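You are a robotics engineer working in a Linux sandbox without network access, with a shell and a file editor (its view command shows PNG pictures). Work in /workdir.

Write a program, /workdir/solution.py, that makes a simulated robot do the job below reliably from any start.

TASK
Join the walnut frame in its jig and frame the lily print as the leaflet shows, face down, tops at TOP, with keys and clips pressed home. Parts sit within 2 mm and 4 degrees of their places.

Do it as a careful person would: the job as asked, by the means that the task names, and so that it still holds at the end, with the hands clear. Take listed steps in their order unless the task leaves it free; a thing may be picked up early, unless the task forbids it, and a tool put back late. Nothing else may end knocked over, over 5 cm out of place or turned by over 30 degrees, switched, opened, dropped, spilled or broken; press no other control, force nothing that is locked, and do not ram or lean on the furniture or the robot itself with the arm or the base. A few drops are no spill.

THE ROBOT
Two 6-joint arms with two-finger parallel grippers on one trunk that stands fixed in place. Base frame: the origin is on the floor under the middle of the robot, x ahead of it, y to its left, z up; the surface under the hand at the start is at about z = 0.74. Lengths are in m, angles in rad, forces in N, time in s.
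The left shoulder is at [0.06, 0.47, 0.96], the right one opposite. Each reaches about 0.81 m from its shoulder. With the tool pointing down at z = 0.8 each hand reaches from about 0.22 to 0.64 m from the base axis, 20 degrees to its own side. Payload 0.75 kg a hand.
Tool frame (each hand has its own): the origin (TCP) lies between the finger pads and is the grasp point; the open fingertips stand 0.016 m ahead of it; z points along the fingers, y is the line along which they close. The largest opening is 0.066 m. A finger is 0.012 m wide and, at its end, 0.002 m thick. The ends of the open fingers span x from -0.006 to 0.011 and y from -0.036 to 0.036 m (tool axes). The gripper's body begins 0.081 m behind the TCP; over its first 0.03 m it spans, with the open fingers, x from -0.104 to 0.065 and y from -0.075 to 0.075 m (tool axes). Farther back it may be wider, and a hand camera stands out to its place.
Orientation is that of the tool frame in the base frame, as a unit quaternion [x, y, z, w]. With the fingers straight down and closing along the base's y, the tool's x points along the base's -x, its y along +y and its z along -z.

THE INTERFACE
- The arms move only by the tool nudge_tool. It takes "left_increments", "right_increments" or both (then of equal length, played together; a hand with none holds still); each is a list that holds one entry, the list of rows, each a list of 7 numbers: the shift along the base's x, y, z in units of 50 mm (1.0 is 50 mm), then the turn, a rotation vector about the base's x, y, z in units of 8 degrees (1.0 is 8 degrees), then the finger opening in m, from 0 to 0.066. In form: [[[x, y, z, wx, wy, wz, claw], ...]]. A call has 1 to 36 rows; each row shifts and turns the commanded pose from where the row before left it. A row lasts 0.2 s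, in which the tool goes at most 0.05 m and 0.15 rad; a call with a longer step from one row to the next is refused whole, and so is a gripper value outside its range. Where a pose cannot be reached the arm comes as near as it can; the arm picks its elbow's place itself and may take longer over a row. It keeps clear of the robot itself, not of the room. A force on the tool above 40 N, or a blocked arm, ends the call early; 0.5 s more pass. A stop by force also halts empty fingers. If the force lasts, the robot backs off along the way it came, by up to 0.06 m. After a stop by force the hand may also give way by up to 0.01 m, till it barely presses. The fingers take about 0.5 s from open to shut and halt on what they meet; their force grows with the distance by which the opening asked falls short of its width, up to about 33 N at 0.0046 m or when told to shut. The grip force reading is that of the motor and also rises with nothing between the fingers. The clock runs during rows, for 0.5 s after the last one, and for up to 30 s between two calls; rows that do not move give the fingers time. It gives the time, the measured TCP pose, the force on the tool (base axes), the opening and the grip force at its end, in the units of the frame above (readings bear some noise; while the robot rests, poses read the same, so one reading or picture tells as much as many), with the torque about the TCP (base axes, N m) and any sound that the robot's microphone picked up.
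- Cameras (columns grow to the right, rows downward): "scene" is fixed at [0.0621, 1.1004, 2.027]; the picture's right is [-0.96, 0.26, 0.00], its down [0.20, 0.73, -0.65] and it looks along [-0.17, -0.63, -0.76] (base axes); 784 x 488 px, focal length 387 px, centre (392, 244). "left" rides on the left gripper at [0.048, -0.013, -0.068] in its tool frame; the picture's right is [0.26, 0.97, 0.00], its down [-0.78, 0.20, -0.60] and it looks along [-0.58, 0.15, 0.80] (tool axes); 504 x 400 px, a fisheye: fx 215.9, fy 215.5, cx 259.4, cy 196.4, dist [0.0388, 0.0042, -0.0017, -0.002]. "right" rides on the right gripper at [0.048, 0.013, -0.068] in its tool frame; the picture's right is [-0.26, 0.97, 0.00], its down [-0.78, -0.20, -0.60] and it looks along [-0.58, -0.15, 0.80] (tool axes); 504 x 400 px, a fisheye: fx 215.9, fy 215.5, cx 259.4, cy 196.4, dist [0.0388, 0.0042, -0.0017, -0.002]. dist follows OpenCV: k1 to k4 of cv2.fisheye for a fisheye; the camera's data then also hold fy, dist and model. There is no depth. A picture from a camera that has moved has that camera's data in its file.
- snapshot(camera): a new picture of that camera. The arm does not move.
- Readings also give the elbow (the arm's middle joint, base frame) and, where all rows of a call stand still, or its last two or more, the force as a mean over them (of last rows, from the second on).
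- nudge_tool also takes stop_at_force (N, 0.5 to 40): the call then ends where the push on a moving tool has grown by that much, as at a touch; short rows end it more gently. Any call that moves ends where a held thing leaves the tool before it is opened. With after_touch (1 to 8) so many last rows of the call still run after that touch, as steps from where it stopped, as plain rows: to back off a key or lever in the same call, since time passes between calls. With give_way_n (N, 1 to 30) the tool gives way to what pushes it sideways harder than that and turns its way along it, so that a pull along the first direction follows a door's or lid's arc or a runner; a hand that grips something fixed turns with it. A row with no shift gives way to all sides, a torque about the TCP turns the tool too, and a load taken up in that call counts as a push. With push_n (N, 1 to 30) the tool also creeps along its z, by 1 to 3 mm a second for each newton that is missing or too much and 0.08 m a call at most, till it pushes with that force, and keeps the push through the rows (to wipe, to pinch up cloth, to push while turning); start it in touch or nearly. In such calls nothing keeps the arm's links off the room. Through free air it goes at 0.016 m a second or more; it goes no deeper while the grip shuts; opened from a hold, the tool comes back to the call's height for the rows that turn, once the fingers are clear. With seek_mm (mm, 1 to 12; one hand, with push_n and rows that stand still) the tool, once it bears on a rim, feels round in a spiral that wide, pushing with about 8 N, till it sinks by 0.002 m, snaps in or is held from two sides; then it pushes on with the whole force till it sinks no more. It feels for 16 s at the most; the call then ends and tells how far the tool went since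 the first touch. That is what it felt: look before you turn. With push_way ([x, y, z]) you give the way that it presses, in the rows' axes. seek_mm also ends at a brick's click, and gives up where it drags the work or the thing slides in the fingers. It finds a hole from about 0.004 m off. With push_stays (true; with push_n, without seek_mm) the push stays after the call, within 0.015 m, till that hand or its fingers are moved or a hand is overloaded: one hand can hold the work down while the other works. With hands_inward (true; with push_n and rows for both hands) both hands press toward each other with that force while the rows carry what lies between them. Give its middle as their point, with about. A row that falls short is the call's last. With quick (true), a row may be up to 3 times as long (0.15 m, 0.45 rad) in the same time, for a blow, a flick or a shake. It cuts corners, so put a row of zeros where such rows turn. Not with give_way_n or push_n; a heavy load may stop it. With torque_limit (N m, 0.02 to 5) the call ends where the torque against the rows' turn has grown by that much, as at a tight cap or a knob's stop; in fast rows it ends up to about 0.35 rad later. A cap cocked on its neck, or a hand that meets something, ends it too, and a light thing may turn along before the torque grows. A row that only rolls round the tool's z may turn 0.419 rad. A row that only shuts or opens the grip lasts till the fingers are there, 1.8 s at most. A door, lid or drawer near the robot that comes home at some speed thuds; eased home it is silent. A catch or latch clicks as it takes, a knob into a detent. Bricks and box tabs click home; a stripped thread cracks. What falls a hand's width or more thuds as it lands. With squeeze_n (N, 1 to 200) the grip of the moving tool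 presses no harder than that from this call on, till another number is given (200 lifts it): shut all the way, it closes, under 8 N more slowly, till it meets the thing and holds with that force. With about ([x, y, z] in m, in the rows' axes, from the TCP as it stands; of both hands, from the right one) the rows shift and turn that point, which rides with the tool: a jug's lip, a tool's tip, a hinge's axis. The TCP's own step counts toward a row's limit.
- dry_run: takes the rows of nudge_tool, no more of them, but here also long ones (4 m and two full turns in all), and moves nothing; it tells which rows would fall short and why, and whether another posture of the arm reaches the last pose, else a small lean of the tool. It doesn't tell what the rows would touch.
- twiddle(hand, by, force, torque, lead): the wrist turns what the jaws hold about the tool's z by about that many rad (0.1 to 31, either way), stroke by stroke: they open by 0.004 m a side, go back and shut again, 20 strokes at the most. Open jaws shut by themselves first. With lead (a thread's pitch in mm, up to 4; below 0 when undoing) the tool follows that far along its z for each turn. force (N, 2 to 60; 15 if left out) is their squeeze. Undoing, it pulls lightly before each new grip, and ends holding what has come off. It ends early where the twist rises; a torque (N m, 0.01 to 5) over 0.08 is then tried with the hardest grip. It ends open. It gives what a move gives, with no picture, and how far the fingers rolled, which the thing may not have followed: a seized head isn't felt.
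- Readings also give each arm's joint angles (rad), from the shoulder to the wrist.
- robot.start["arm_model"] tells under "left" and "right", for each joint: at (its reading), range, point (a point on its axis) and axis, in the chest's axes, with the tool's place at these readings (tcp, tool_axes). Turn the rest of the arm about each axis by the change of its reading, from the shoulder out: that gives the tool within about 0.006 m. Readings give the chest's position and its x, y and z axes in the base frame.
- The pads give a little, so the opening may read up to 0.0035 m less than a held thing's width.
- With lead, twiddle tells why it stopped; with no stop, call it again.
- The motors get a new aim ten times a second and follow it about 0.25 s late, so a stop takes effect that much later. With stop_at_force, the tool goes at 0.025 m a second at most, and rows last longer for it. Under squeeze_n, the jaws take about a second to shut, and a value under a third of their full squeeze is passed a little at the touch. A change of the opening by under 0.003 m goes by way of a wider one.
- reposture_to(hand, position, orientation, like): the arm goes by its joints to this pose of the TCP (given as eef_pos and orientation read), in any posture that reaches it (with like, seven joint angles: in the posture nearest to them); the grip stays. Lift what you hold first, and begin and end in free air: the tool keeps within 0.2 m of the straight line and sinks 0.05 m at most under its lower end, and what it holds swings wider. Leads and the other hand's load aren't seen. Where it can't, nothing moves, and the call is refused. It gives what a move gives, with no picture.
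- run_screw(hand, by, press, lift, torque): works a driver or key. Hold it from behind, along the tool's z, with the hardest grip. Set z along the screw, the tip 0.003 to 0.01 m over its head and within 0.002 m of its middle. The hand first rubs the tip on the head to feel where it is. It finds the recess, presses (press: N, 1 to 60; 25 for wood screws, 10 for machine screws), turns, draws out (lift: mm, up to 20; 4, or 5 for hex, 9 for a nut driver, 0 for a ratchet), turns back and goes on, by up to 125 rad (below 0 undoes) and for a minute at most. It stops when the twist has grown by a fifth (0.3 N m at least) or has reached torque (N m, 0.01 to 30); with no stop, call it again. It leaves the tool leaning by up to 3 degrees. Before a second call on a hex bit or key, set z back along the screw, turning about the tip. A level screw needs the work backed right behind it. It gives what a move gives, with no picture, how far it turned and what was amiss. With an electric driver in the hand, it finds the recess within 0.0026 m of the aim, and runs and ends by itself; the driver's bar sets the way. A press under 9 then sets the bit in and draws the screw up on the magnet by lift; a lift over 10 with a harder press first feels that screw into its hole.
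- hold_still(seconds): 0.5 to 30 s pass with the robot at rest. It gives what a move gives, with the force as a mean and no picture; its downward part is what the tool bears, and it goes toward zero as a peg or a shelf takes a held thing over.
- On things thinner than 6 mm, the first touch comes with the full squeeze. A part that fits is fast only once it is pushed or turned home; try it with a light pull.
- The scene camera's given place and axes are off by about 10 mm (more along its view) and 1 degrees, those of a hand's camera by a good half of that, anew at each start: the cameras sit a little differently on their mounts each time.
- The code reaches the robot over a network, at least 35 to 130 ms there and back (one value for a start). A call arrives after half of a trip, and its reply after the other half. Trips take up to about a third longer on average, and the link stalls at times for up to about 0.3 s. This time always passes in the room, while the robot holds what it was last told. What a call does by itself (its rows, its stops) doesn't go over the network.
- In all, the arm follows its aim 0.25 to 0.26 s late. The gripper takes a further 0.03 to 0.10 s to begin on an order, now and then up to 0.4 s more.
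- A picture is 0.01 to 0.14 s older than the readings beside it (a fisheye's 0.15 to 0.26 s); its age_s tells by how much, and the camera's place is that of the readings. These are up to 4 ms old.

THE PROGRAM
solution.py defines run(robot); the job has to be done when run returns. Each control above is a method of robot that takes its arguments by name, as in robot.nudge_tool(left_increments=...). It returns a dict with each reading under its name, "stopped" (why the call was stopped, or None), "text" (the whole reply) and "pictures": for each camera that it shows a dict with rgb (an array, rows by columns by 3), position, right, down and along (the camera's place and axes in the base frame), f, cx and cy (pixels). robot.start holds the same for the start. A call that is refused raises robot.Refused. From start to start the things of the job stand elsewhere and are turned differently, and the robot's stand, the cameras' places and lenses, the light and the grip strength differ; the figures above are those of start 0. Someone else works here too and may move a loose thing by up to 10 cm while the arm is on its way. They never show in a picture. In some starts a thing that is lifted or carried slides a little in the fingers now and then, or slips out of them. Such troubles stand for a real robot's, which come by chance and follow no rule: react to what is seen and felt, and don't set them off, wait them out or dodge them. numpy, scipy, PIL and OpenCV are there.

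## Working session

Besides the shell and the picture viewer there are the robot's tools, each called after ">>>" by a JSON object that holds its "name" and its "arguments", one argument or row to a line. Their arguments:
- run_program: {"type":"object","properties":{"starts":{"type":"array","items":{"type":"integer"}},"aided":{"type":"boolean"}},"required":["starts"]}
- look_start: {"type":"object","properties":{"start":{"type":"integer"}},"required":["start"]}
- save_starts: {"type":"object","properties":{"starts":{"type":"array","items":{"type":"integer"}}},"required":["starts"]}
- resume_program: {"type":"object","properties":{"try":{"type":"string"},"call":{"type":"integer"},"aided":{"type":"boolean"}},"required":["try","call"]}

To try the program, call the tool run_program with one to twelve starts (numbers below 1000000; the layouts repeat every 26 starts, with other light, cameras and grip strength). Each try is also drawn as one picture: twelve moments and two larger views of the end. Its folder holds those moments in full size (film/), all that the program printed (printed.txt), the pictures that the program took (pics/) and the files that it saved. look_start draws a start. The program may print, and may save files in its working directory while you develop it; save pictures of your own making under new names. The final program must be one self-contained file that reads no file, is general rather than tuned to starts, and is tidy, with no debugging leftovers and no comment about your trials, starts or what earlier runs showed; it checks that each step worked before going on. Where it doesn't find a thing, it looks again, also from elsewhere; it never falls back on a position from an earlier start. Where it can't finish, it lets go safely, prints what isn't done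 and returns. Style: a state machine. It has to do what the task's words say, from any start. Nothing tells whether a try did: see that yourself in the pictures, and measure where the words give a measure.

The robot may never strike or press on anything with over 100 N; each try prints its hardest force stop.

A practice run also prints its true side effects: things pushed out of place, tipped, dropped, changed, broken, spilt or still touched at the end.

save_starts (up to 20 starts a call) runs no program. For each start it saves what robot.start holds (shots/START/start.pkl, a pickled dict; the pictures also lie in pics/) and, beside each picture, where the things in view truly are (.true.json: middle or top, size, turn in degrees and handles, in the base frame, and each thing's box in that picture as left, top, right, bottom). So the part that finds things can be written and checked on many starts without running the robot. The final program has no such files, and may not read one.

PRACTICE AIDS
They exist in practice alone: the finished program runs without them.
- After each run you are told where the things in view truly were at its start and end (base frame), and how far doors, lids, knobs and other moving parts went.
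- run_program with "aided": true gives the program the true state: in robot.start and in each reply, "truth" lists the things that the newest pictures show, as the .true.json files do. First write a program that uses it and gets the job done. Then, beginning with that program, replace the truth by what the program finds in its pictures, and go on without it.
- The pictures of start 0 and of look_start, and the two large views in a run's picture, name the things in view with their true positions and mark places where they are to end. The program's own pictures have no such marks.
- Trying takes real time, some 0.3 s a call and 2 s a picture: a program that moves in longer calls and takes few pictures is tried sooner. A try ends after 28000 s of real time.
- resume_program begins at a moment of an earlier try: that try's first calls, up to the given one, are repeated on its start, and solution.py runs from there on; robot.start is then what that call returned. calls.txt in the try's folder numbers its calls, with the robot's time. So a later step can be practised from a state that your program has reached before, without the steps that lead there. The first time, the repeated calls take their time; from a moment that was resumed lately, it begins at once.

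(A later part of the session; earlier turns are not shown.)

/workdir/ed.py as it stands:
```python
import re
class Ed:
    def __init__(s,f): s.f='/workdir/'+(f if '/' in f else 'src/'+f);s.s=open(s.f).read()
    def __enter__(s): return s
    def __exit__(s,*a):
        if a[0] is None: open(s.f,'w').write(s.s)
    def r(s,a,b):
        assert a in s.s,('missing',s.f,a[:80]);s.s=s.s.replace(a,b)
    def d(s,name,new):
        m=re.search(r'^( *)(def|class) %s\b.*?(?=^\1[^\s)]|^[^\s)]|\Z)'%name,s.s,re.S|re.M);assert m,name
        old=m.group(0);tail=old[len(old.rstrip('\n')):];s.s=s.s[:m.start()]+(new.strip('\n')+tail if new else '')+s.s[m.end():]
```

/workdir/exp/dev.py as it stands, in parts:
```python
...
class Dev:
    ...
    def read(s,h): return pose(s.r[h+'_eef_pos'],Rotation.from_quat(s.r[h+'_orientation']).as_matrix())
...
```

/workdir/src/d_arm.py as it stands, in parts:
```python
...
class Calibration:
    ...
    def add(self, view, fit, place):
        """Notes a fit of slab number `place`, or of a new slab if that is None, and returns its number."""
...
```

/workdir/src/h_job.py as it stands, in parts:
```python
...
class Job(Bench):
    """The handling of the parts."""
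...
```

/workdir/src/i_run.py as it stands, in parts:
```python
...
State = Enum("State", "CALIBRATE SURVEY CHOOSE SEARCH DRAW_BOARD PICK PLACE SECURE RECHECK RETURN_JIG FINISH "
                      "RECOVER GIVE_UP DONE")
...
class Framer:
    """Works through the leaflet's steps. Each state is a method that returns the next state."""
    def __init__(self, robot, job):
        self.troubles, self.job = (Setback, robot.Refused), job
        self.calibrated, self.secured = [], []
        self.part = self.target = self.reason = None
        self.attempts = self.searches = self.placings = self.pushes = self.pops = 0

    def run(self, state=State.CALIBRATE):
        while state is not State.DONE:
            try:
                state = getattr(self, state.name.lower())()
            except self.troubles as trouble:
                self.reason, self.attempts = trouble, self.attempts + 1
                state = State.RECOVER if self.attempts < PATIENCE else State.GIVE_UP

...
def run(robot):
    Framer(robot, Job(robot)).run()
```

```bash
cd /workdir; cat src/e_plan.py src/f_find.py
```

```text
# ---------------------------------------------------------------- planning

DOWN = np.diag([-1.0, 1.0, -1.0])


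def separation(a, A, b, B, limit):
    """About how far two shapes at poses A and B are apart, up to a limit."""
    if norm(apply(A, a.middle) - apply(B, b.middle)) > a.radius + b.radius + limit:
        return limit
    T = inv(B) @ A
    corners = apply(T, a.vertices)
    if (corners.min(axis=0) > b.high + limit).any() or (corners.max(axis=0) < b.low - limit).any():
        return limit
    return min(b.distance(apply(T, a.skin), limit), a.distance(apply(inv(T), b.skin), limit))


def room_under(body, solids, limit):
    """About how far a body is from the bench and from the solid things, up to a limit; below 0 where it is sunk in."""
    return min([limit, apply(body.pose, body.shape.vertices)[:, 2].min() - TABLE]
               + [separation(*body, *other, limit) for other in solids])


def hand_at(T, opening, load):
    """The bodies that make up a hand with its load."""
    fingers = [Body(FINGERS[side], T @ pose(Y * side * opening / 2)) for side in (1, -1)]
    return fingers + [Body(PALM, T)] + ([Body(load.shape, T @ load.pose)] if load else [])


def clearance(T, opening, obstacles, load=None, limit=0.02):
    """The room that a hand at pose T, with its load, has to the bench and the obstacles."""
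    room = limit
    for shape, at in hand_at(T, opening, load):
        margin = 6 * MM * (shape is PALM)
        room = min(room, apply(at, shape.vertices)[:, 2].min() - TABLE - margin)
        for other in obstacles:
            if room < 0:
                return room
            room = min(room, separation(shape, at, *other, room + margin) - margin)
    return room


def forearm_room(arm, joints, obstacles):
    """The room that an arm has to the obstacles between its elbow and its wrist, up to 5 mm."""
    forearm = np.linspace(*arm.model.frames(joints)[1][2:4], 12)
    return min(other.shape.distance(apply(inv(other.pose), forearm), 0.05) for other in obstacles) - 0.045


def viewpoint(arm, target, distance, lean, swing=0, roll=0):
    """The tool pose that shows the target just beside the fingertips.

    The tool leans away from the shoulder, is swung about the target and rolled about itself (degrees)."""
    out = target - arm.model.shoulder
    R = turn(Z, np.degrees(np.arctan2(out[1], out[0])) + swing) @ turn(Y, -lean) @ DOWN @ turn(Z, roll)
    return pose(target - R @ (arm.mount[:3, 3] + distance * unit((-0.2, 0, 1))), R)


def raised(arm, T, height):
    """Joint angles for the pose lifted to a height, drawn toward the shoulder as far as need be."""
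    inward = unit((arm.model.shoulder - T[:3, 3]) * (1, 1, 0))
    for share, back in product((1, 0.6), (0, 0.03, 0.06, 0.1, 0.15)):
        q = arm.joints_for(shifted(T, Z * share * max(height - T[2, 3], 0) + back * inward))
        if q is not None:
            return q
    return arm.joints


def routes(arm, goal):
    """Lists of joint angles to pass through on the way to the goal, the simplest first."""
    start = arm.tool
    top = max(start[2, 3], goal[2, 3])
    yield []
    for lift in (0, 0.04, 0.09, 0.15, 0.22):
        yield [raised(arm, T, top + lift) for T in (start, goal)]
    chance = np.random.default_rng(0)
    for number in range(80):
        height = chance.uniform(top, max(top, TABLE + 0.4))
        ends = [raised(arm, shifted(T, -T[:3, 2] * chance.uniform(0, 0.1) - T[:3, 3] * chance.uniform(0, (0.1, 0.2, 0))), height)
                for T in (start, goal)]
        if number % 2:
            ends = [q + chance.normal((0, -0.2, 0, 0, 0, 0), (0.1, 0.1, 0.1, 0.05, 0.05, 0))
                    for q in (arm.joints, arm.joints_for(goal))]
        middle = np.mean(ends, axis=0) + chance.normal((0, -0.3, 0.3, 0, 0, 0), (0.2, 0.15, 0.15, 0.2, 0.15, 0))
        if all(arm.joints_for(arm.tool_at(q)) is not None for q in (middle, *ends)):
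            yield [ends[0], middle, ends[1]]


def route(arm, goal, obstacles, load=None):
    """A dense, rounded path of joint angles to the goal that keeps clear of the obstacles."""
    end, start = arm.joints_for(goal), arm.tool
    if end is None or forearm_room(arm, end, obstacles) < -0.01:
        return None
    tightest = min(forearm_room(arm, q, obstacles) for q in (arm.joints, end)) - 5 * MM
    opening = max(arm.opening, arm.width)
    ends = [(T, clearance(T, opening, obstacles, load)) for T in (start, goal)]

    def free(q):
        T = arm.tool_at(q)
        needed = min([0.016] + [room + 0.25 * gap(T, at)[0] for at, room in ends]) - 2 * MM
        return (clearance(T, opening, obstacles, load, max(needed, 0) + MM) >= needed
                and forearm_room(arm, q, obstacles) > tightest)

    for stops in routes(arm, goal):
        stops = [arm.joints, *stops, end]
        path = np.vstack([np.linspace(a, b, int(norm((b - a) * (0.55, 0.55, 0.3, 0.25, 0.25, 0.1)) / 0.008) + 2)
                          for a, b in zip(stops, stops[1:])])
        for _ in range(8):
            path[1:-1] = (path[:-2] + path[1:-1] + path[2:]) / 3
        if all(free(q) for first in (4, 0, 2, 6) for q in path[first:-1:8]):
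            return path
    return None


Grasp = namedtuple("Grasp", "tool width cost")                         # the tool's pose in the part's frame
Move = namedtuple("Move", "cost arm grasp approach opening target")    # approach: that pose before the fingers shut


def pinches(closing, width, tilts, tip, straight=-Z, cost=0):
    """Grasps that close along one of a part's axes; tip gives the fingertips' place (mm) for the tool's axes."""
    turns = [turn(closing, tilt) @ tool_axes(straight, sign * closing) for sign in (1, -1) for tilt in tilts]
    return [Grasp(pose(np.multiply(tip(R), MM) - R @ TIP, R), width * MM, cost) for R in turns]


def tip_above(height, x=0.0, y=0.0):
    """Puts the fingertips' lowest corner at a height."""
    return lambda R: (x, y, height + 4.85 * abs(R[2, 0]))


FITTING_GRASPS = {
    **{shape: pinches(Z, 2 * shape.high[2] / MM, range(-50, 51, 10), lambda R: (-62, 0, 0), X) for shape in SHEETS},
    RAIL: (pinches(Y, 34, range(-42, 43, 6), tip_above(7.8))
           + pinches(Y, 27, range(-24, 25, 6), tip_above(17, 0, -3.5), cost=4)),
    KEY: pinches(X, 18, range(-42, 43, 6), tip_above(-0.5)) + pinches(X, 18, range(-18, 19, 6), tip_above(3.7), cost=1),
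    CLIP: (pinches(Y, 7.4, range(-42, 43, 6), tip_above(4.6, 0.8))
           + pinches(X, 13.1, range(-42, 43, 6), tip_above(3.8, 0.8), cost=0.8)
           + pinches(X, 13.1, (-58, -54, -50, 50, 54, 58), lambda R: (0.8, -R[1, 2], 7), cost=1.8)),
}
TURNING_GRASPS = {
    RAIL: (pinches(Z, 24, range(-24, 25, 6), lambda R: (0, 2 + 4.85 * abs(R[1, 0]), 12), straight=-Y)
           + pinches(Z, 24, range(-24, 25, 6), lambda R: (0, -7 - 4.85 * abs(R[1, 0]), 12), straight=Y)
           + pinches(Y, 34, range(-24, 25, 6), lambda R: (0, 0, 14 - 4.85 * abs(R[2, 0])), straight=Z)),
    KEY: (pinches(X, 18, range(0, 360, 9), lambda R: -R[:, 2])
          + pinches(Y, 12, range(-18, 19, 6), tip_above(-5), cost=2)
          + pinches(Z, 16, range(0, 360, 9), lambda R: R[:, 2], straight=X)),
    CLIP: (pinches(X, 30.7, range(90, 271, 9), lambda R: (8.45, 0, 1) + 3 * R[:, 2])
           + pinches(Z, 2.1, (70, 80, 90, 100, -70, -80, -90, -100), lambda R: (16, 0, 1) + R[:, 2], straight=-X, cost=2)
           + pinches(Z, 2.1, (55, 90, 110, -55, -90, -110), lambda R: (19, 0, 1) - R[:, 2], straight=-X, cost=2.5)
           + pinches(Z, 18.1, (60, 75, 90, 105, 120, -60, -75, -90, -105, -120), lambda R: (0, 2 * np.sign(R[1, 2]), 2),
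                     straight=-X, cost=3)
           + [grasp for axis in (X, Y) for grasp in pinches(axis, 5, (0,), lambda R: (0, 0, -1.5), straight=Z, cost=3)]),
}
RIB_GRASPS = [grasp for slot, y in product(SLOTS[:2], (0, -20, 20, -40, 40))
              for grasp in pinches(X, 24.2, range(-30, 31, 10), tip_above(20, slot, y), cost=abs(y) / 80)]


def backed(T, distance):
    return shifted(T, -distance * T[:3, 2])


def effort(arm, T):
    """How awkward it is to work at a pose: infinite out of reach."""
    strain = arm.strain(T) if T[2, 2] < -0.45 else np.inf
    return strain + strain ** 4 / 4 + (angle(T[:3, 2], -Z) / 40) ** 2


def best_opening(T, width, plays, obstacles):
    """The most room that the fingers can have as they come at a part and shut, and the opening that gives it."""
    room, opening = -1, 0
    for play in plays:
        if room < play:
            here = min(clearance(backed(T, back), width + 2 * play, obstacles, limit=play) for back in (0, 0.015))
            room, opening = max((room, opening), (round(here, 4), width + 2 * play))
    return min(room, clearance(T, width, obstacles, limit=8 * MM)) if room > 0 else room, opening


def skews(part, grasp):
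    """Angles at which the fingers may meet a part where reach or room is short; it aligns itself as they shut."""
    if part.shape in SHEETS:
        return 0, 4, -4, 8, -8, 11, -11, 14, -14
    if part.shape is CLIP and abs(grasp.tool[2, 1]) > 0.9:
        return 0, 10, -10, 18, -18, 24, -24
    return (0, 8, -8, 14, -14) if part.shape is RAIL else (0,)


def pickups(arms, part, grasps, obstacles):
    """The ways to take hold of a part, as moves that lack a target."""
    plays = np.array([16, 12] if part.shape in SHEETS else [8, 5, 3, 2]) * MM
    for arm, grasp in product(arms, grasps):
        pads = apply(grasp.tool, TIP - 3 * MM * Z)
        approaches = [(turned_about(grasp.tool, pads, turn(grasp.tool[:3, 0], skew)), grasp.cost + (skew / 6) ** 2)
                      for skew in skews(part, grasp)]
        for cost, approach in sorted(((effort(arm, part.pose @ at) + extra, at) for at, extra in approaches
                                      if part.pose[2, :3] @ at[:3, 2] < -0.45
                                      and arm.strain(shifted(part.pose @ at, 0.04 * Z)) < 1.7), key=lambda pair: pair[0]):
            T = part.pose @ approach
            if (cost < np.inf and forearm_room(arm, arm.joints_for(T), obstacles) > 0
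                    and arm.straight([backed(T, 0.035), T, shifted(T, 0.04 * Z)])):
                room, opening = best_opening(T, grasp.width, plays, obstacles)
                if room > 0.3 * MM:
                    yield Move(cost + 2 * MM / room, arm, grasp, approach, opening, None)
                if room > 1.5 * MM:
                    break


def moves(pickups, targets, obstacles):
    """The ways to bring a part to one of the targets, the easiest first."""
    options = [move._replace(cost=move.cost + target.cost + 1.5 * effort(move.arm, target.pose @ move.grasp.tool), target=target)
               for move in pickups for target in targets]
    for move in sorted((move for move in options if move.cost < np.inf), key=lambda move: move.cost):
        T = move.target.pose @ move.grasp.tool
        if (clearance(T, move.grasp.width + 6 * MM, obstacles, limit=MM) > 0.3 * MM
                and move.arm.straight([shifted(T, 0.05 * Z), T, backed(T, 0.03)])
                and forearm_room(move.arm, move.arm.joints_for(T), obstacles) > 0):
            yield move


# ---------------------------------------------------------- finding things

def rings(*radii):
    """Level shifts to all sides, by these radii in mm."""
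    return [(x, y, 0, 0, 0, 0) for radius in radii for x, y in arc(0, 0, radius * MM, range(0, 360, 60 if radius < 8 else 45))]


def refit(shape, guess, views, freedom, hiders=(), good=0.5, nudges=rings(5, 10), **options):
    """A fit that is begun anew from beside the guess for as long as it is not good."""
    best = None
    for by in np.vstack([np.zeros(6), nudges]):
        fit = Fit(shape, nudged(guess, by), views, freedom, (7, 5, 4, 3, 2, 1.5, 1.5), hiders, shape.tint, **options)
        best = fit if best is None or fit.score > best.score + 0.02 else best
        if best.score > good:
            break
    return best


def fit_on_bench(shape, guess, views, hiders):
    """The fit of a thing that lies level on the bench; only a good fit is believed away from the guess."""
    guess, level = levelled(guess, TABLE), spread(10, 0.1, 1e-3, 4)
    fit = refit(shape, guess, views, level, hiders, good=0)
    if fit.score < 0.6:    # a close view may be a little off in height
        floating = refit(shape, guess, views, spread(10, 2, 1e-3, 4), hiders, good=0.6)
        if floating.score > max(0.5, fit.score + 0.03):
            fit = Fit(shape, levelled(floating.pose, TABLE), views, level, (3, 2, 1.5, 1.5), hiders, shape.tint)
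            fit.score = floating.score
    return fit


def patches(view, tint, level, least=25):
    """The patches of a tint that cover some mm2 at a height, as (place, mask)."""
    mask = (view.tint(tint) * view.clear > 0.5).astype(np.uint8)
    cores = cv2.morphologyEx(mask, cv2.MORPH_OPEN, np.ones((3, 3), np.uint8))
    count, labels = cv2.connectedComponents(grown(cores, 2).astype(np.uint8))
    found = []
    for label in range(1, count):
        patch = (labels == label) & (mask > 0)
        place = view.on_level(view.lens.grid[patch].mean(axis=0), level)
        area = patch.sum() * (norm(place - view.camera[:3, 3]) / view.lens.focal[0] / MM) ** 2
        if least < area < 2000:
            found.append((place, patch))
    return found


def crossing(eyes, rays, guess):
    """The point nearest to some rays; the guess settles what they leave open."""
    across = [np.eye(3) - np.outer(ray, ray) for ray in rays] + [0.003 * np.eye(3)]
    return np.linalg.solve(sum(across), sum(A @ point for A, point in zip(across, [*eyes, guess])))


def all_turns(directions=160, rolls=24):
    heights = (np.arange(directions) + 0.5) / directions * 2 - 1
    return Rotation.from_euler("ZYZ", [(2.39996 * n, np.arccos(height), (roll + n * 0.38) * 2 * np.pi / rolls)
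                                       for n, height in enumerate(heights) for roll in range(rolls)]).as_matrix()


TURNS = all_turns()


def likeness(shape, turns, view, patch, middle, cell=1.5 * MM, size=32):
    """How well the shape's silhouette, in each of some orientations, matches a patch."""
    sight = tool_axes(middle - view.camera[:3, 3], view.camera[:3, 1])[:, :2]
    centre = view.camera[:3, 3] + view.rays(view.lens.grid[patch].mean(axis=0)) * norm(middle - view.camera[:3, 3])
    steps = (np.arange(size) + 0.5 - size / 2) * cell
    grid = np.stack(np.meshgrid(steps, steps, indexing="ij"), axis=-1).reshape(-1, 2)
    seen = sample(patch.astype(np.float32), view.pixels(centre + grid @ sight.T))
    spots = shape.surface.astype(np.float32) @ (turns.transpose(0, 2, 1) @ sight / cell).astype(np.float32)
    spots -= spots.mean(axis=1, keepdims=True)
    for _ in range(2):
        cells = np.clip(spots + size / 2, 0, size - 1).astype(np.int16)
        drawn = np.zeros((len(turns), size * size), np.float32)
        np.put_along_axis(drawn, cells[..., 0] * size + cells[..., 1], 1, axis=1)
        area = drawn.sum(axis=1)
        spots -= (drawn @ grid / cell / area[:, None])[:, None].astype(np.float32)
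    shared = drawn @ seen
    return shared / (area + seen.sum() - shared)


def despite_glare(find, shape, views, point, good):
    """What a search for a shiny part at a point finds; unless that is good, it is tried again with the part's glare."""
    fit = find()
    if shape is RAIL or (fit and fit.score > good):
        return fit
    for view in views:
        view.allow_glare(shape.tint, point)
    return max(filter(None, (fit, find())), key=lambda fit: fit.score, default=None)


def find_small_part(shape, views, near):
    """The fit of a key or clip that lies in any orientation near a point; None if there is none."""
    fit = despite_glare(lambda: match_patches(shape, views, near), shape, views, near, 0.62)
    return fit if fit and fit.score > 0.35 else None


def match_patches(shape, views, near):
    """The best fit of a small part to the patches of its tint near a point."""
    sights = []
    for view in views:
        off = [(angle(place - view.camera[:3, 3], near - view.camera[:3, 3]), patch)
               for place, patch in patches(view, shape.tint, near[2])]
        degrees, patch = min(off, key=lambda pair: pair[0], default=(90, None))
        if np.radians(degrees) * norm(near - view.camera[:3, 3]) < 0.02:
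            sights.append((view, patch))
    if len(sights) < min(2, len(views)):
        return None
    views = [view for view, _ in sights]
    middle = crossing([view.camera[:3, 3] for view in views],
                      [view.rays(view.lens.grid[patch].mean(axis=0)) for view, patch in sights], near)
    merits = np.concatenate([sum(likeness(shape, turns, view, patch, middle) for view, patch in sights)
                             for turns in np.array_split(TURNS, 16)])
    fits = []
    for _ in range(12):
        R = TURNS[merits.argmax()]
        merits[np.einsum("nij,ij->n", TURNS, R) > 1 + 2 * np.cos(np.radians(30))] = 0
        fit = Fit(shape, pose(middle - R @ shape.surface.mean(axis=0), R), views, spread(4, 4, 15, 15),
                  (4, 4, 3, 2, 2, 1.5, 1.5), tint=shape.tint)
        fit.likeness = np.mean([likeness(shape, fit.pose[None, :3, :3], view, patch, middle) for view, patch in sights])
        fits.append(fit)
    return max(fits, key=lambda fit: fit.score + fit.likeness)


def fit_rail(guess, views, solids, rounds):
    """The fit of a rail that lies on any of its sides, on the bench or on some solid things.

    The search widens, for some rounds, as long as the fit is not good."""
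    def fitted(T, spin, roll, along):
        face_down = tool_axes(T[:3, 0], np.cross(Z, T[:3, 0])) @ turn(Y, -90)
        T = pose(apply(T, RAIL.middle + along * MM * X), face_down @ turn(Z, spin) @ turn(X, roll)) @ pose(-RAIL.middle)
        T = shifted(T, Z * max(-room_under(Body(RAIL, T), solids, MM), 0))
        fit = Fit(RAIL_ENDS, T, views, spread(10, 10, 10, 5), (8, 6, 4, 3, 2, 1.5), tint=RAIL.tint, slack=MM)
        astray = abs(room_under(Body(RAIL, fit.pose), solids, 0.02) - 2 * MM) - 6 * MM
        fit.score += 0.05 * (fit.pose[2, 2] > 0.98) - 25 * max(astray, 0)
        return fit

    def best_of(*fits):
        return max(fits, key=lambda fit: fit.score)

    chance = np.random.default_rng(0)
    best = best_of(*starmap(fitted, product([guess], (0, 180), (0, -20, 20), (0, -12, 12))))
    for _ in range(rounds):
        if best.score > (0.64 if best.pose[2, 2] > 0.98 else 0.72):
            break
        for spin, roll, along in product((0, 180), range(0, 360, 30), (0, -20, 20)):
            near = nudged(guess if chance.random() < 0.3 else best.pose, chance.normal(0, spread(5, 7, 1, 2)))
            best = best_of(best, fitted(near, spin, roll, along))
        best = best_of(best, *starmap(fitted, product([best.pose], (0, 180), range(0, 360, 30), [0])))
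    best.pose = Fit(RAIL, best.pose, views, spread(10, 10, 10, 5), (2, 1.5, 1.5), tint=RAIL.tint, slack=MM).pose
    return best


def find_rails(views, middle, taken, solids, count):
    """Up to so many rails that lie around a point, on the bench or on the solids, apart from where the taken bodies are."""
    def pattern(x, y):
        out = np.maximum(np.abs(x) - 0.095, np.abs(y) - 0.017)
        inside, around = out <= 0, np.abs(out - 0.009) < 0.005
        return inside / inside.sum() - 0.6 * around / around.sum()

    def new(point):
        return all(RAIL.distance(apply(inv(other.pose), [point]), 0.02) > 8 * MM for other in rails + taken if other.shape is RAIL)

    rails = []
    for rounds, height in ((0, 0.024), (1, 0.03), (2, 0.055)):
        chart = Chart([*middle[:2], TABLE + height], 0.42, 0.004)
        walnut = np.maximum(chart.lay(views, RAIL.tint), 0) * ~chart.under(taken + rails, 0.012)
        found = chart.search(walnut, pattern, 0.115, np.arange(-90, 90, 3), count + 3 - len(rails) - rounds, (0.12, 0.028))
        fits = [fit_rail(T @ pose(-RAIL.middle), views, solids + rails, rounds) for merit, T in found if merit > 0.15]
        for fit in sorted(fits, key=lambda fit: -fit.score * fit.support):
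            if fit.score > 0.51 and new(apply(fit.pose, RAIL.middle)):
                rails.append(Body(RAIL, fit.pose))
                if len(rails) == count:
                    return rails
    return rails


def find_jig(view, middle):
    """The jig's fit in one view; the camera's colour cast is taken from it."""
    chart = Chart([*middle[:2], TABLE + 0.016], 0.5, 0.007)
    around = chart.points[25:-25, 25:-25].reshape(-1, 3)
    view.set_cast(np.median(sample(view.logs, view.pixels(around[view.sees(around)])), axis=0) + (0.125, 0, 0))
    fits = []
    for _, T in chart.search(chart.lay([view], "wood"), rim_pattern(0.27, 0.27, 0.03, 0.02), 0.23,
                             np.arange(-45, 45, 5), 3, 0.08):
        T = shifted(T, -0.016 * Z)
        view.set_cast(view.colour(JIG, T))
        fits.append(refit(JIG, align_slab(view, JIG, T), [view], spread(20, 20, 5, 5), good=0.62,
                          nudges=rings(7, 14, 22)))
    fit = max(fits, key=lambda fit: fit.score * min(fit.count / 300, 1) - 0.4 * norm(fit.pose[:3, 3] - middle))
    view.set_cast(view.colour(JIG, fit.pose))
    return fit


def top_side(views, jig):
    """The jig's pose turned so that its -x side is the one with the red word TOP."""
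    label = np.array(list(product(np.arange(-130, -112), np.arange(-25, 26), [17.4]))) * MM

    def redness(T):
        points = apply(T, label)
        logs = np.vstack([sample(view.logs, view.pixels(points[view.sees(points, [(JIG, T)])])) for view in views])
        return np.percentile(logs @ (1, -1.7, 0.7), 80)

    return max((jig @ flat(0, 0, 0, degrees) for degrees in (0, 90, 180, 270)), key=redness)


def bench_edge(views, jig):
    """The x at which the bench ends: that of the sharpest straight line between the jig and the robot."""
    xs, ys = jig[0, 3] + np.arange(-0.32, -0.16, 0.002), jig[1, 3] + np.arange(-0.2, 0.15, 0.004)
    points, sharpness = np.stack(np.meshgrid(xs, ys, [TABLE], indexing="ij"), axis=-1)[:, :, 0], 0
    for view in views:
        logs, seen = (sample(image, view.pixels(points)) for image in (view.logs, view.clear))
        change = np.linalg.norm(logs[4:] - logs[:-4], axis=2) * (seen[4:] * seen[:-4] > 0.99)
        sharpness += ramp(change, 0.1, 0.4).sum(axis=1)
    return xs[sharpness.argmax() + 2]


def find_board(shape, views, middle, taken, hiders=()):
    """The fit of a pale board around a point; hiders are given in the board's frame."""
    chart = Chart([*middle[:2], TABLE + 0.011], 0.42, 0.007)
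    warmth, free = chart.lay(views, "warm"), ~chart.under(taken, 0.015)
    near = free & (np.abs(chart.points[..., :2] - middle[:2]) < 0.25).all(axis=-1)
    bench, pale = np.percentile(warmth[near & (chart.points[..., 0] < middle[0] - 0.03)], (30, 85))
    wood = ramp(warmth, bench + 0.25 * (pale - bench), bench + 0.6 * (pale - bench)) * free
    rim = rim_pattern(*(shape.high - shape.low)[:2], 0.03, 0.02)
    hidden = min((at[0, 3] - 0.06 for _, at in hiders), default=1)
    best = None
    for _, T in chart.search(wood - 0.5, lambda x, y: rim(x, y) * (x < hidden), 0.23, np.arange(-45, 45, 5), 6, 0.03):
        T = shifted(T, -0.011 * Z)
        fit = refit(shape, T, views, spread(20, 5, 2, 5), [(other, T @ at) for other, at in hiders], good=0.55)
        best = fit if best is None or fit.score > best.score else best
        if best.score > 0.6:
            break
    return best


def find_spots(shape, views, allowed):
    """Rough places of the keys or clips that the views show, the surest first."""
    level = TABLE + 0.02
    sights = [(view, place) for view in views for place, _ in patches(view, shape.tint, level, 50) if allowed(place)]
    eyes = np.array([view.camera[:3, 3] for view, _ in sights]).reshape(-1, 3)
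    rays = unit(np.array([place for _, place in sights]).reshape(-1, 3) - eyes)
    unused, spots = np.ones(len(sights), bool), []
    points = np.array([eye + ray * (TABLE + height - eye[2]) / ray[2]
                       for eye, ray in zip(eyes, rays) for height in np.arange(0.005, 0.055, 0.005)])
    while unused.any():
        misses = np.linalg.norm(np.cross(points[:, None] - eyes, rays), axis=2)
        votes = np.maximum(1 - (misses / 0.012) ** 2, 0) * unused
        best = votes.sum(axis=1).argmax()
        agreeing = votes[best] > 0
        if agreeing.sum() >= 2:
            spots.append(crossing(eyes[agreeing], rays[agreeing], points[best]))
        unused &= ~agreeing
    return spots
```

```bash
cd /workdir; cat > p3.py <<'E'
from ed import *
with Ed('a_kin.py') as e:
    e.s='''"""Joins the walnut frame in its jig and frames the lily print.

The leaflet's order is: four rails, four dovetail keys, the pane, the print face down, the back, four clips.
Each arm first calibrates itself and its camera on the jig. Things are found by fitting models of their edges to the
hand cameras' pictures. A part that cannot go straight to its seat is set down on the way for a better hold. Every part
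is checked in its seat, by sight, touch or sound, before the next one is fetched. The state machine is at the end.

Poses are 4 x 4 matrices in the base frame; lengths are in m unless they are said to be in mm.
"""

'''+e.s
with Ed('i_run.py') as e:
    e.r("""        self.troubles, self.job = (Setback, robot.Refused), job
""","""        self.job = Job(robot)
        self.troubles = Setback, robot.Refused, ValueError    # the last comes of a picture that shows too little to fit
""")
    e.r("def __init__(self, robot, job):","def __init__(self, robot):")
    e.r("""    def run(self, state=State.CALIBRATE):
""","""    def run(self):
        state = State.CALIBRATE
""")
    e.r("Framer(robot, Job(robot)).run()","Framer(robot).run()")
E
PYTHONPATH=. python3 p3.py; cat src/*.py > /tmp/f.py; python3 - <<'E'
import ast,re,collections,numpy as np
print(np.__version__,np.linalg.LinAlgError.__mro__)
s=open('/tmp/f.py').read();t=ast.parse(s)
words=collections.Counter(re.findall(r'[A-Za-z_]\w*',re.sub(r'""".*?"""|#[^\n]*','',s,flags=re.S)))
defs=set()
for n in ast.walk(t):
    if isinstance(n,(ast.FunctionDef,ast.ClassDef)): defs.add(n.name)
    elif isinstance(n,ast.Name) and isinstance(n.ctx,ast.Store): defs.add(n.id)
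    elif isinstance(n,ast.Attribute) and isinstance(n.ctx,ast.Store): defs.add(n.attr)
    elif isinstance(n,ast.alias): defs.add(n.asname or n.name)
print('once',[d for d in defs if words[d]<2])
loads={n.attr for n in ast.walk(t) if isinstance(n,ast.Attribute) and isinstance(n.ctx,ast.Load)}
print('attrs never read',{n.attr for n in ast.walk(t) if isinstance(n,ast.Attribute) and isinstance(n.ctx,ast.Store)}-loads)
for f in ast.walk(t):
    if isinstance(f,ast.FunctionDef):
        st={n.id for n in ast.walk(f) if isinstance(n,ast.Name) and isinstance(n.ctx,ast.Store)}|{a.arg for a in f.args.args}
        ld={n.id for n in ast.walk(f) if isinstance(n,ast.Name) and isinstance(n.ctx,ast.Load)}
        if st-ld-{'_'}: print(f.name,st-ld-{'_'})
print(collections.Counter(min(len(l)//5*5,140) for l in s.split('\n') if len(l)>=115))
for i,l in enumerate(s.split('\n')):
    if len(l)>124: print(i+1,len(l),l.strip())
E
cat mock.py | head -20; grep -n "Framer" mock.py off.py exp/e12.py
```

```text
2.3.5 (<class 'numpy.linalg.LinAlgError'>, <class 'ValueError'>, <class 'Exception'>, <class 'BaseException'>, <class 'object'>)
once ['give_up', 'choose', 'finish', 'recheck', 'survey', 'recover', 'pick', '__iter__']
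attrs never read {'force'}
let_go {'self'}
Counter({115: 36, 120: 33, 125: 6, 130: 5})
1122 129 ends = [raised(arm, shifted(T, -T[:3, 2] * chance.uniform(0, 0.1) - T[:3, 3] * chance.uniform(0, (0.1, 0.2, 0))), height)
1251 129 options = [move._replace(cost=move.cost + target.cost + 1.5 * effort(move.arm, target.pose @ move.grasp.tool), target=target)
1265 127 return [(x, y, 0, 0, 0, 0) for radius in radii for x, y in arc(0, 0, radius * MM, range(0, 360, 60 if radius < 8 else 45))]
1420 131 return all(RAIL.distance(apply(inv(other.pose), [point]), 0.02) > 8 * MM for other in rails + taken if other.shape is RAIL)
1640 127 and not (but and any(shape.hides(apply(inv(at), eye), apply(inv(at), [target])) for shape, at in screens)))
1831 132 fit = Fit(RAIL, place, views, spread(3, 1e-3, 1e-3, 1), (4, 3, 2, 1.5, 1.5), [self.jig, *self.frame([seat])], RAIL.tint)
1888 132 slides = [difference(shifted(turned_about(guess, arm.tool[:3, 3], turn(guess[:3, 2], degrees)), down * guess[:3, 0]), guess)
1970 126 """The next move for a part: to its seat, or else to a rest from which it is nearer to that; None if there is none."""
2017 133 fingers = min(clearance(pose(contact(by) + share * by - DOWN @ TIP, DOWN), 0, obstacles, limit=MM) for share in (0.5, 1))
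2018 134 return fingers / MM + sum(max(separation(part.shape, shifted(part.pose, share * by + 3 * MM * Z), *body, 0.15), 0) ** 0.25
2249 125 stances = sorted(starmap(stance, product(range(0, 50, 5), (0, 45, -45, 90, -90), (90, 0))), key=lambda pair: pair[0])
from off import *
import traceback,signal
def _al(*a): print("HANG",[(f.name,f.lineno) for f in traceback.extract_stack()[2:14]],flush=True);raise TimeoutError
signal.signal(signal.SIGALRM,_al)
NAMES={globals()[n]:n for n in 'FRAME JIG RAIL KEY CLIP BOARD TRAY PANE PRINT BACK TRUNK LEAFLET_ZONE WALL'.split()}
def truths(n):
    f=f'/workdir/shots/{n}/all.json'
    if os.path.exists(f): return json.load(open(f))
    out=[];S=[json.load(open(g)) for g in glob.glob(f'/workdir/shots/{n}/pics/*.true.json')]
    for d in sorted(glob.glob(f'/workdir/runs/*_start{n}/views.pkl')):
        L=load(d.split('/')[-2]);S+=[e['truth'] for e in L if e.get('truth') and e['t']<125]
    for d in S:
        for x in (d.get('things',d) if isinstance(d,dict) else d):
            if not any(y['name']==x['name'] and (norm(np.subtract(y['centre'],x['centre']))<.012 or x['name'].split()[-1] not in('rail','key','clip')) for y in out): out.append(x)
    json.dump(out,open(f,'w'));return out
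CLOCK=[0];VERB=[0]
def say(*a):
    if VERB[0]: print('%4.0f'%CLOCK[0],*[round(float(x),2) if isinstance(x,float) else x for x in a])
def _follow(s,path,speed):
    P_=[s.model.forward(q) for q in path];CLOCK[0]+=1.3+sum(max(gap(a,b)[0]/speed,np.radians(gap(a,b)[1])/.65) for a,b in zip(P_,P_[1:]));s.joints=np.array(path[-1])
mock.py:81:    f=Framer(R,job);f.troubles=(Setback,);f.calibrated=list(job.arms)
exp/e12.py:26:wrap(Framer,'secure',lambda s,r:_ck(s,str(len(s.secured))))
exp/e12.py:27:wrap(Framer,'survey',lambda s,r:_ck(s,'0'))
exp/e12.py:29:    job,res=make(robot,Job);f=Framer(robot,job)
```

```bash
cd /workdir; awk 'length>120 {print FILENAME":"FNR": "$0}' src/*.py; sed -n 78,90p mock.py
```

```text
src/c_vision.py:139:         new = ramp(np.linalg.norm(change - light[..., None], axis=2) + 0.3 * np.maximum(light, -0.3 * light), 0.06, 0.16)
src/c_vision.py:299:             J = np.stack([(misses(x + step) - misses(x - step)) / (0.08 * sigma) for step in 0.04 * sigma * np.eye(6)], 1)
src/d_arm.py:292:             self.places = [nudged(T, np.r_[by[:2], 0, 0, 0, by[2]]) for T, by in zip(self.places, step[24:].reshape(-1, 3))]
src/e_plan.py:79:         ends = [raised(arm, shifted(T, -T[:3, 2] * chance.uniform(0, 0.1) - T[:3, 3] * chance.uniform(0, (0.1, 0.2, 0))), height)
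src/e_plan.py:147:            + pinches(Z, 2.1, (70, 80, 90, 100, -70, -80, -90, -100), lambda R: (16, 0, 1) + R[:, 2], straight=-X, cost=2)
src/e_plan.py:151:            + [grasp for axis in (X, Y) for grasp in pinches(axis, 5, (0,), lambda R: (0, 0, -1.5), straight=Z, cost=3)]),
src/e_plan.py:195:                                       and arm.strain(shifted(part.pose @ at, 0.04 * Z)) < 1.7), key=lambda pair: pair[0]):
src/e_plan.py:208:     options = [move._replace(cost=move.cost + target.cost + 1.5 * effort(move.arm, target.pose @ move.grasp.tool), target=target)
src/f_find.py:7:     return [(x, y, 0, 0, 0, 0) for radius in radii for x, y in arc(0, 0, radius * MM, range(0, 360, 60 if radius < 8 else 45))]
src/f_find.py:155:     """Up to so many rails that lie around a point, on the bench or on the solids, apart from where the taken bodies are."""
src/f_find.py:162:         return all(RAIL.distance(apply(inv(other.pose), [point]), 0.02) > 8 * MM for other in rails + taken if other.shape is RAIL)
src/f_find.py:168:         found = chart.search(walnut, pattern, 0.115, np.arange(-90, 90, 3), count + 3 - len(rails) - rounds, (0.12, 0.028))
src/g_bench.py:119:         screens = [body for body in self.things(but) if body.shape in (PRINT, BACK) and norm(body.middle - target) > 0.1]
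src/g_bench.py:128:                     and not (but and any(shape.hides(apply(inv(at), eye), apply(inv(at), [target])) for shape, at in screens)))
src/g_bench.py:159:         self.unexplored = [Body(Shape([block(-250, 250, -600, 150, 0, 55), block(-50, 250, 190, 600, 0, 185)], 60), jig),
src/g_bench.py:216:         """Adds the parts of one kind that the views show: as loose ones, or as fitted ones that are yet to be checked."""
src/g_bench.py:280:         fit = refit(SOCKETS[seat.shape], expected, [view], spread(3, 1e-3, 1e-3, 0.2), self.hiders(view), 0.6, rings(2.5))
src/g_bench.py:319:             fit = Fit(RAIL, place, views, spread(3, 1e-3, 1e-3, 1), (4, 3, 2, 1.5, 1.5), [self.jig, *self.frame([seat])], RAIL.tint)
src/g_bench.py:352:             return max(fits(product((0, -4, 4), (0, 3.5)), 0.3, (1.5, 0.15, 0.5), (0.2, 2, 0.2), (5, 4, 3, 2, 1.5), tint),
src/g_bench.py:362:                            (7, 5, 4, 3, 2, 1.5, 1.5), RAIL.tint), key=lambda fit: fit.score - 8 * gap(fit.pose, guess)[0])
src/g_bench.py:376:         slides = [difference(shifted(turned_about(guess, arm.tool[:3, 3], turn(guess[:3, 2], degrees)), down * guess[:3, 0]), guess)
src/h_job.py:19:     **{shape: [shifted(turned_about(pose(), far_edge(shape), turn(Y, STAND_ANGLE)), -5.5 * MM * X)] for shape in SHEETS},
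src/h_job.py:59:             spots += product([self.boards[TRAY].pose @ pose(Z * TRAY.high[2])], (0, -0.05), (0.08, 0.04, 0, -0.04, -0.08))
src/h_job.py:73:         """The next move for a part: to its seat, or else to a rest from which it is nearer to that; None if there is none."""
src/h_job.py:100:             for move in islice(moves(holds(lying, turns_left), list(self.rest_targets(part, turns_left)), obstacles), 400):
src/h_job.py:120:             fingers = min(clearance(pose(contact(by) + share * by - DOWN @ TIP, DOWN), 0, obstacles, limit=MM) for share in (0.5, 1))
src/h_job.py:121:             return fingers / MM + sum(max(separation(part.shape, shifted(part.pose, share * by + 3 * MM * Z), *body, 0.15), 0) ** 0.25
src/h_job.py:216:         if clearance(shifted(T, 2.5 * MM * Z), arm.width, self.things(), limit=MM) < 0 or not arm.straight([arm.tool, T]):
src/h_job.py:250:         """The shift that brings the jig within good reach, as far as the bench's edge and the things beside it allow."""
src/h_job.py:279:             if arm.feel_in(T, [(0, 0)] + arc(0, 0, radius, range(first, 360, 120 if radius < 2 * MM else 60)), 3.4 * MM):
src/h_job.py:286:             arm.push(*((shifted(arm.tool, -0.01 * Z), 12) if load.shape is CLIP else (shifted(arm.tool, -2 * MM * Z), 4)))
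src/h_job.py:352:         stances = sorted(starmap(stance, product(range(0, 50, 5), (0, 45, -45, 90, -90), (90, 0))), key=lambda pair: pair[0])
src/h_job.py:383:         """Presses on a key or clip in its hole; tells whether it has snapped in, or else lies low and goes no deeper."""
src/h_job.py:443:         """Measures a loose part, picks it up and gives its target; one that is found standing in its hole stays there."""
src/i_run.py:65:         self.part = max((body for body in self.job.loose if body.shape is self.wanted()), key=self.job.on_jig, default=None)
def go(n,seed=0,todo=None):
    signal.alarm(int(os.environ.get("TMO",150)));job=world(n,seed);CLOCK[0]=0;SB.clear();PL.clear();t=time.time()
    class R: Refused=KeyError
    f=Framer(R,job);f.troubles=(Setback,);f.calibrated=list(job.arms)
    off.print=lambda *a:None
    if todo: SEATS[:]=[s for s in ALLSEATS if s.shape in todo]
    try: f.run(State.CHOOSE)
    except Exception: print(n,' '.join(traceback.format_exc()[-300:].split()))
    print(n,'done',len(f.secured),'%.0fs cpu %.0f'%(CLOCK[0],time.time()-t),''.join(PL),dict(Counter(SB)) or '',flush=True);return job,f
if __name__=='__main__':
    VERB[0]='v' in sys.argv;off.PATIENCE=8
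    for a in sys.argv[1:]:
        if a!='v': go(int(a)%26,int(a)//26)
```

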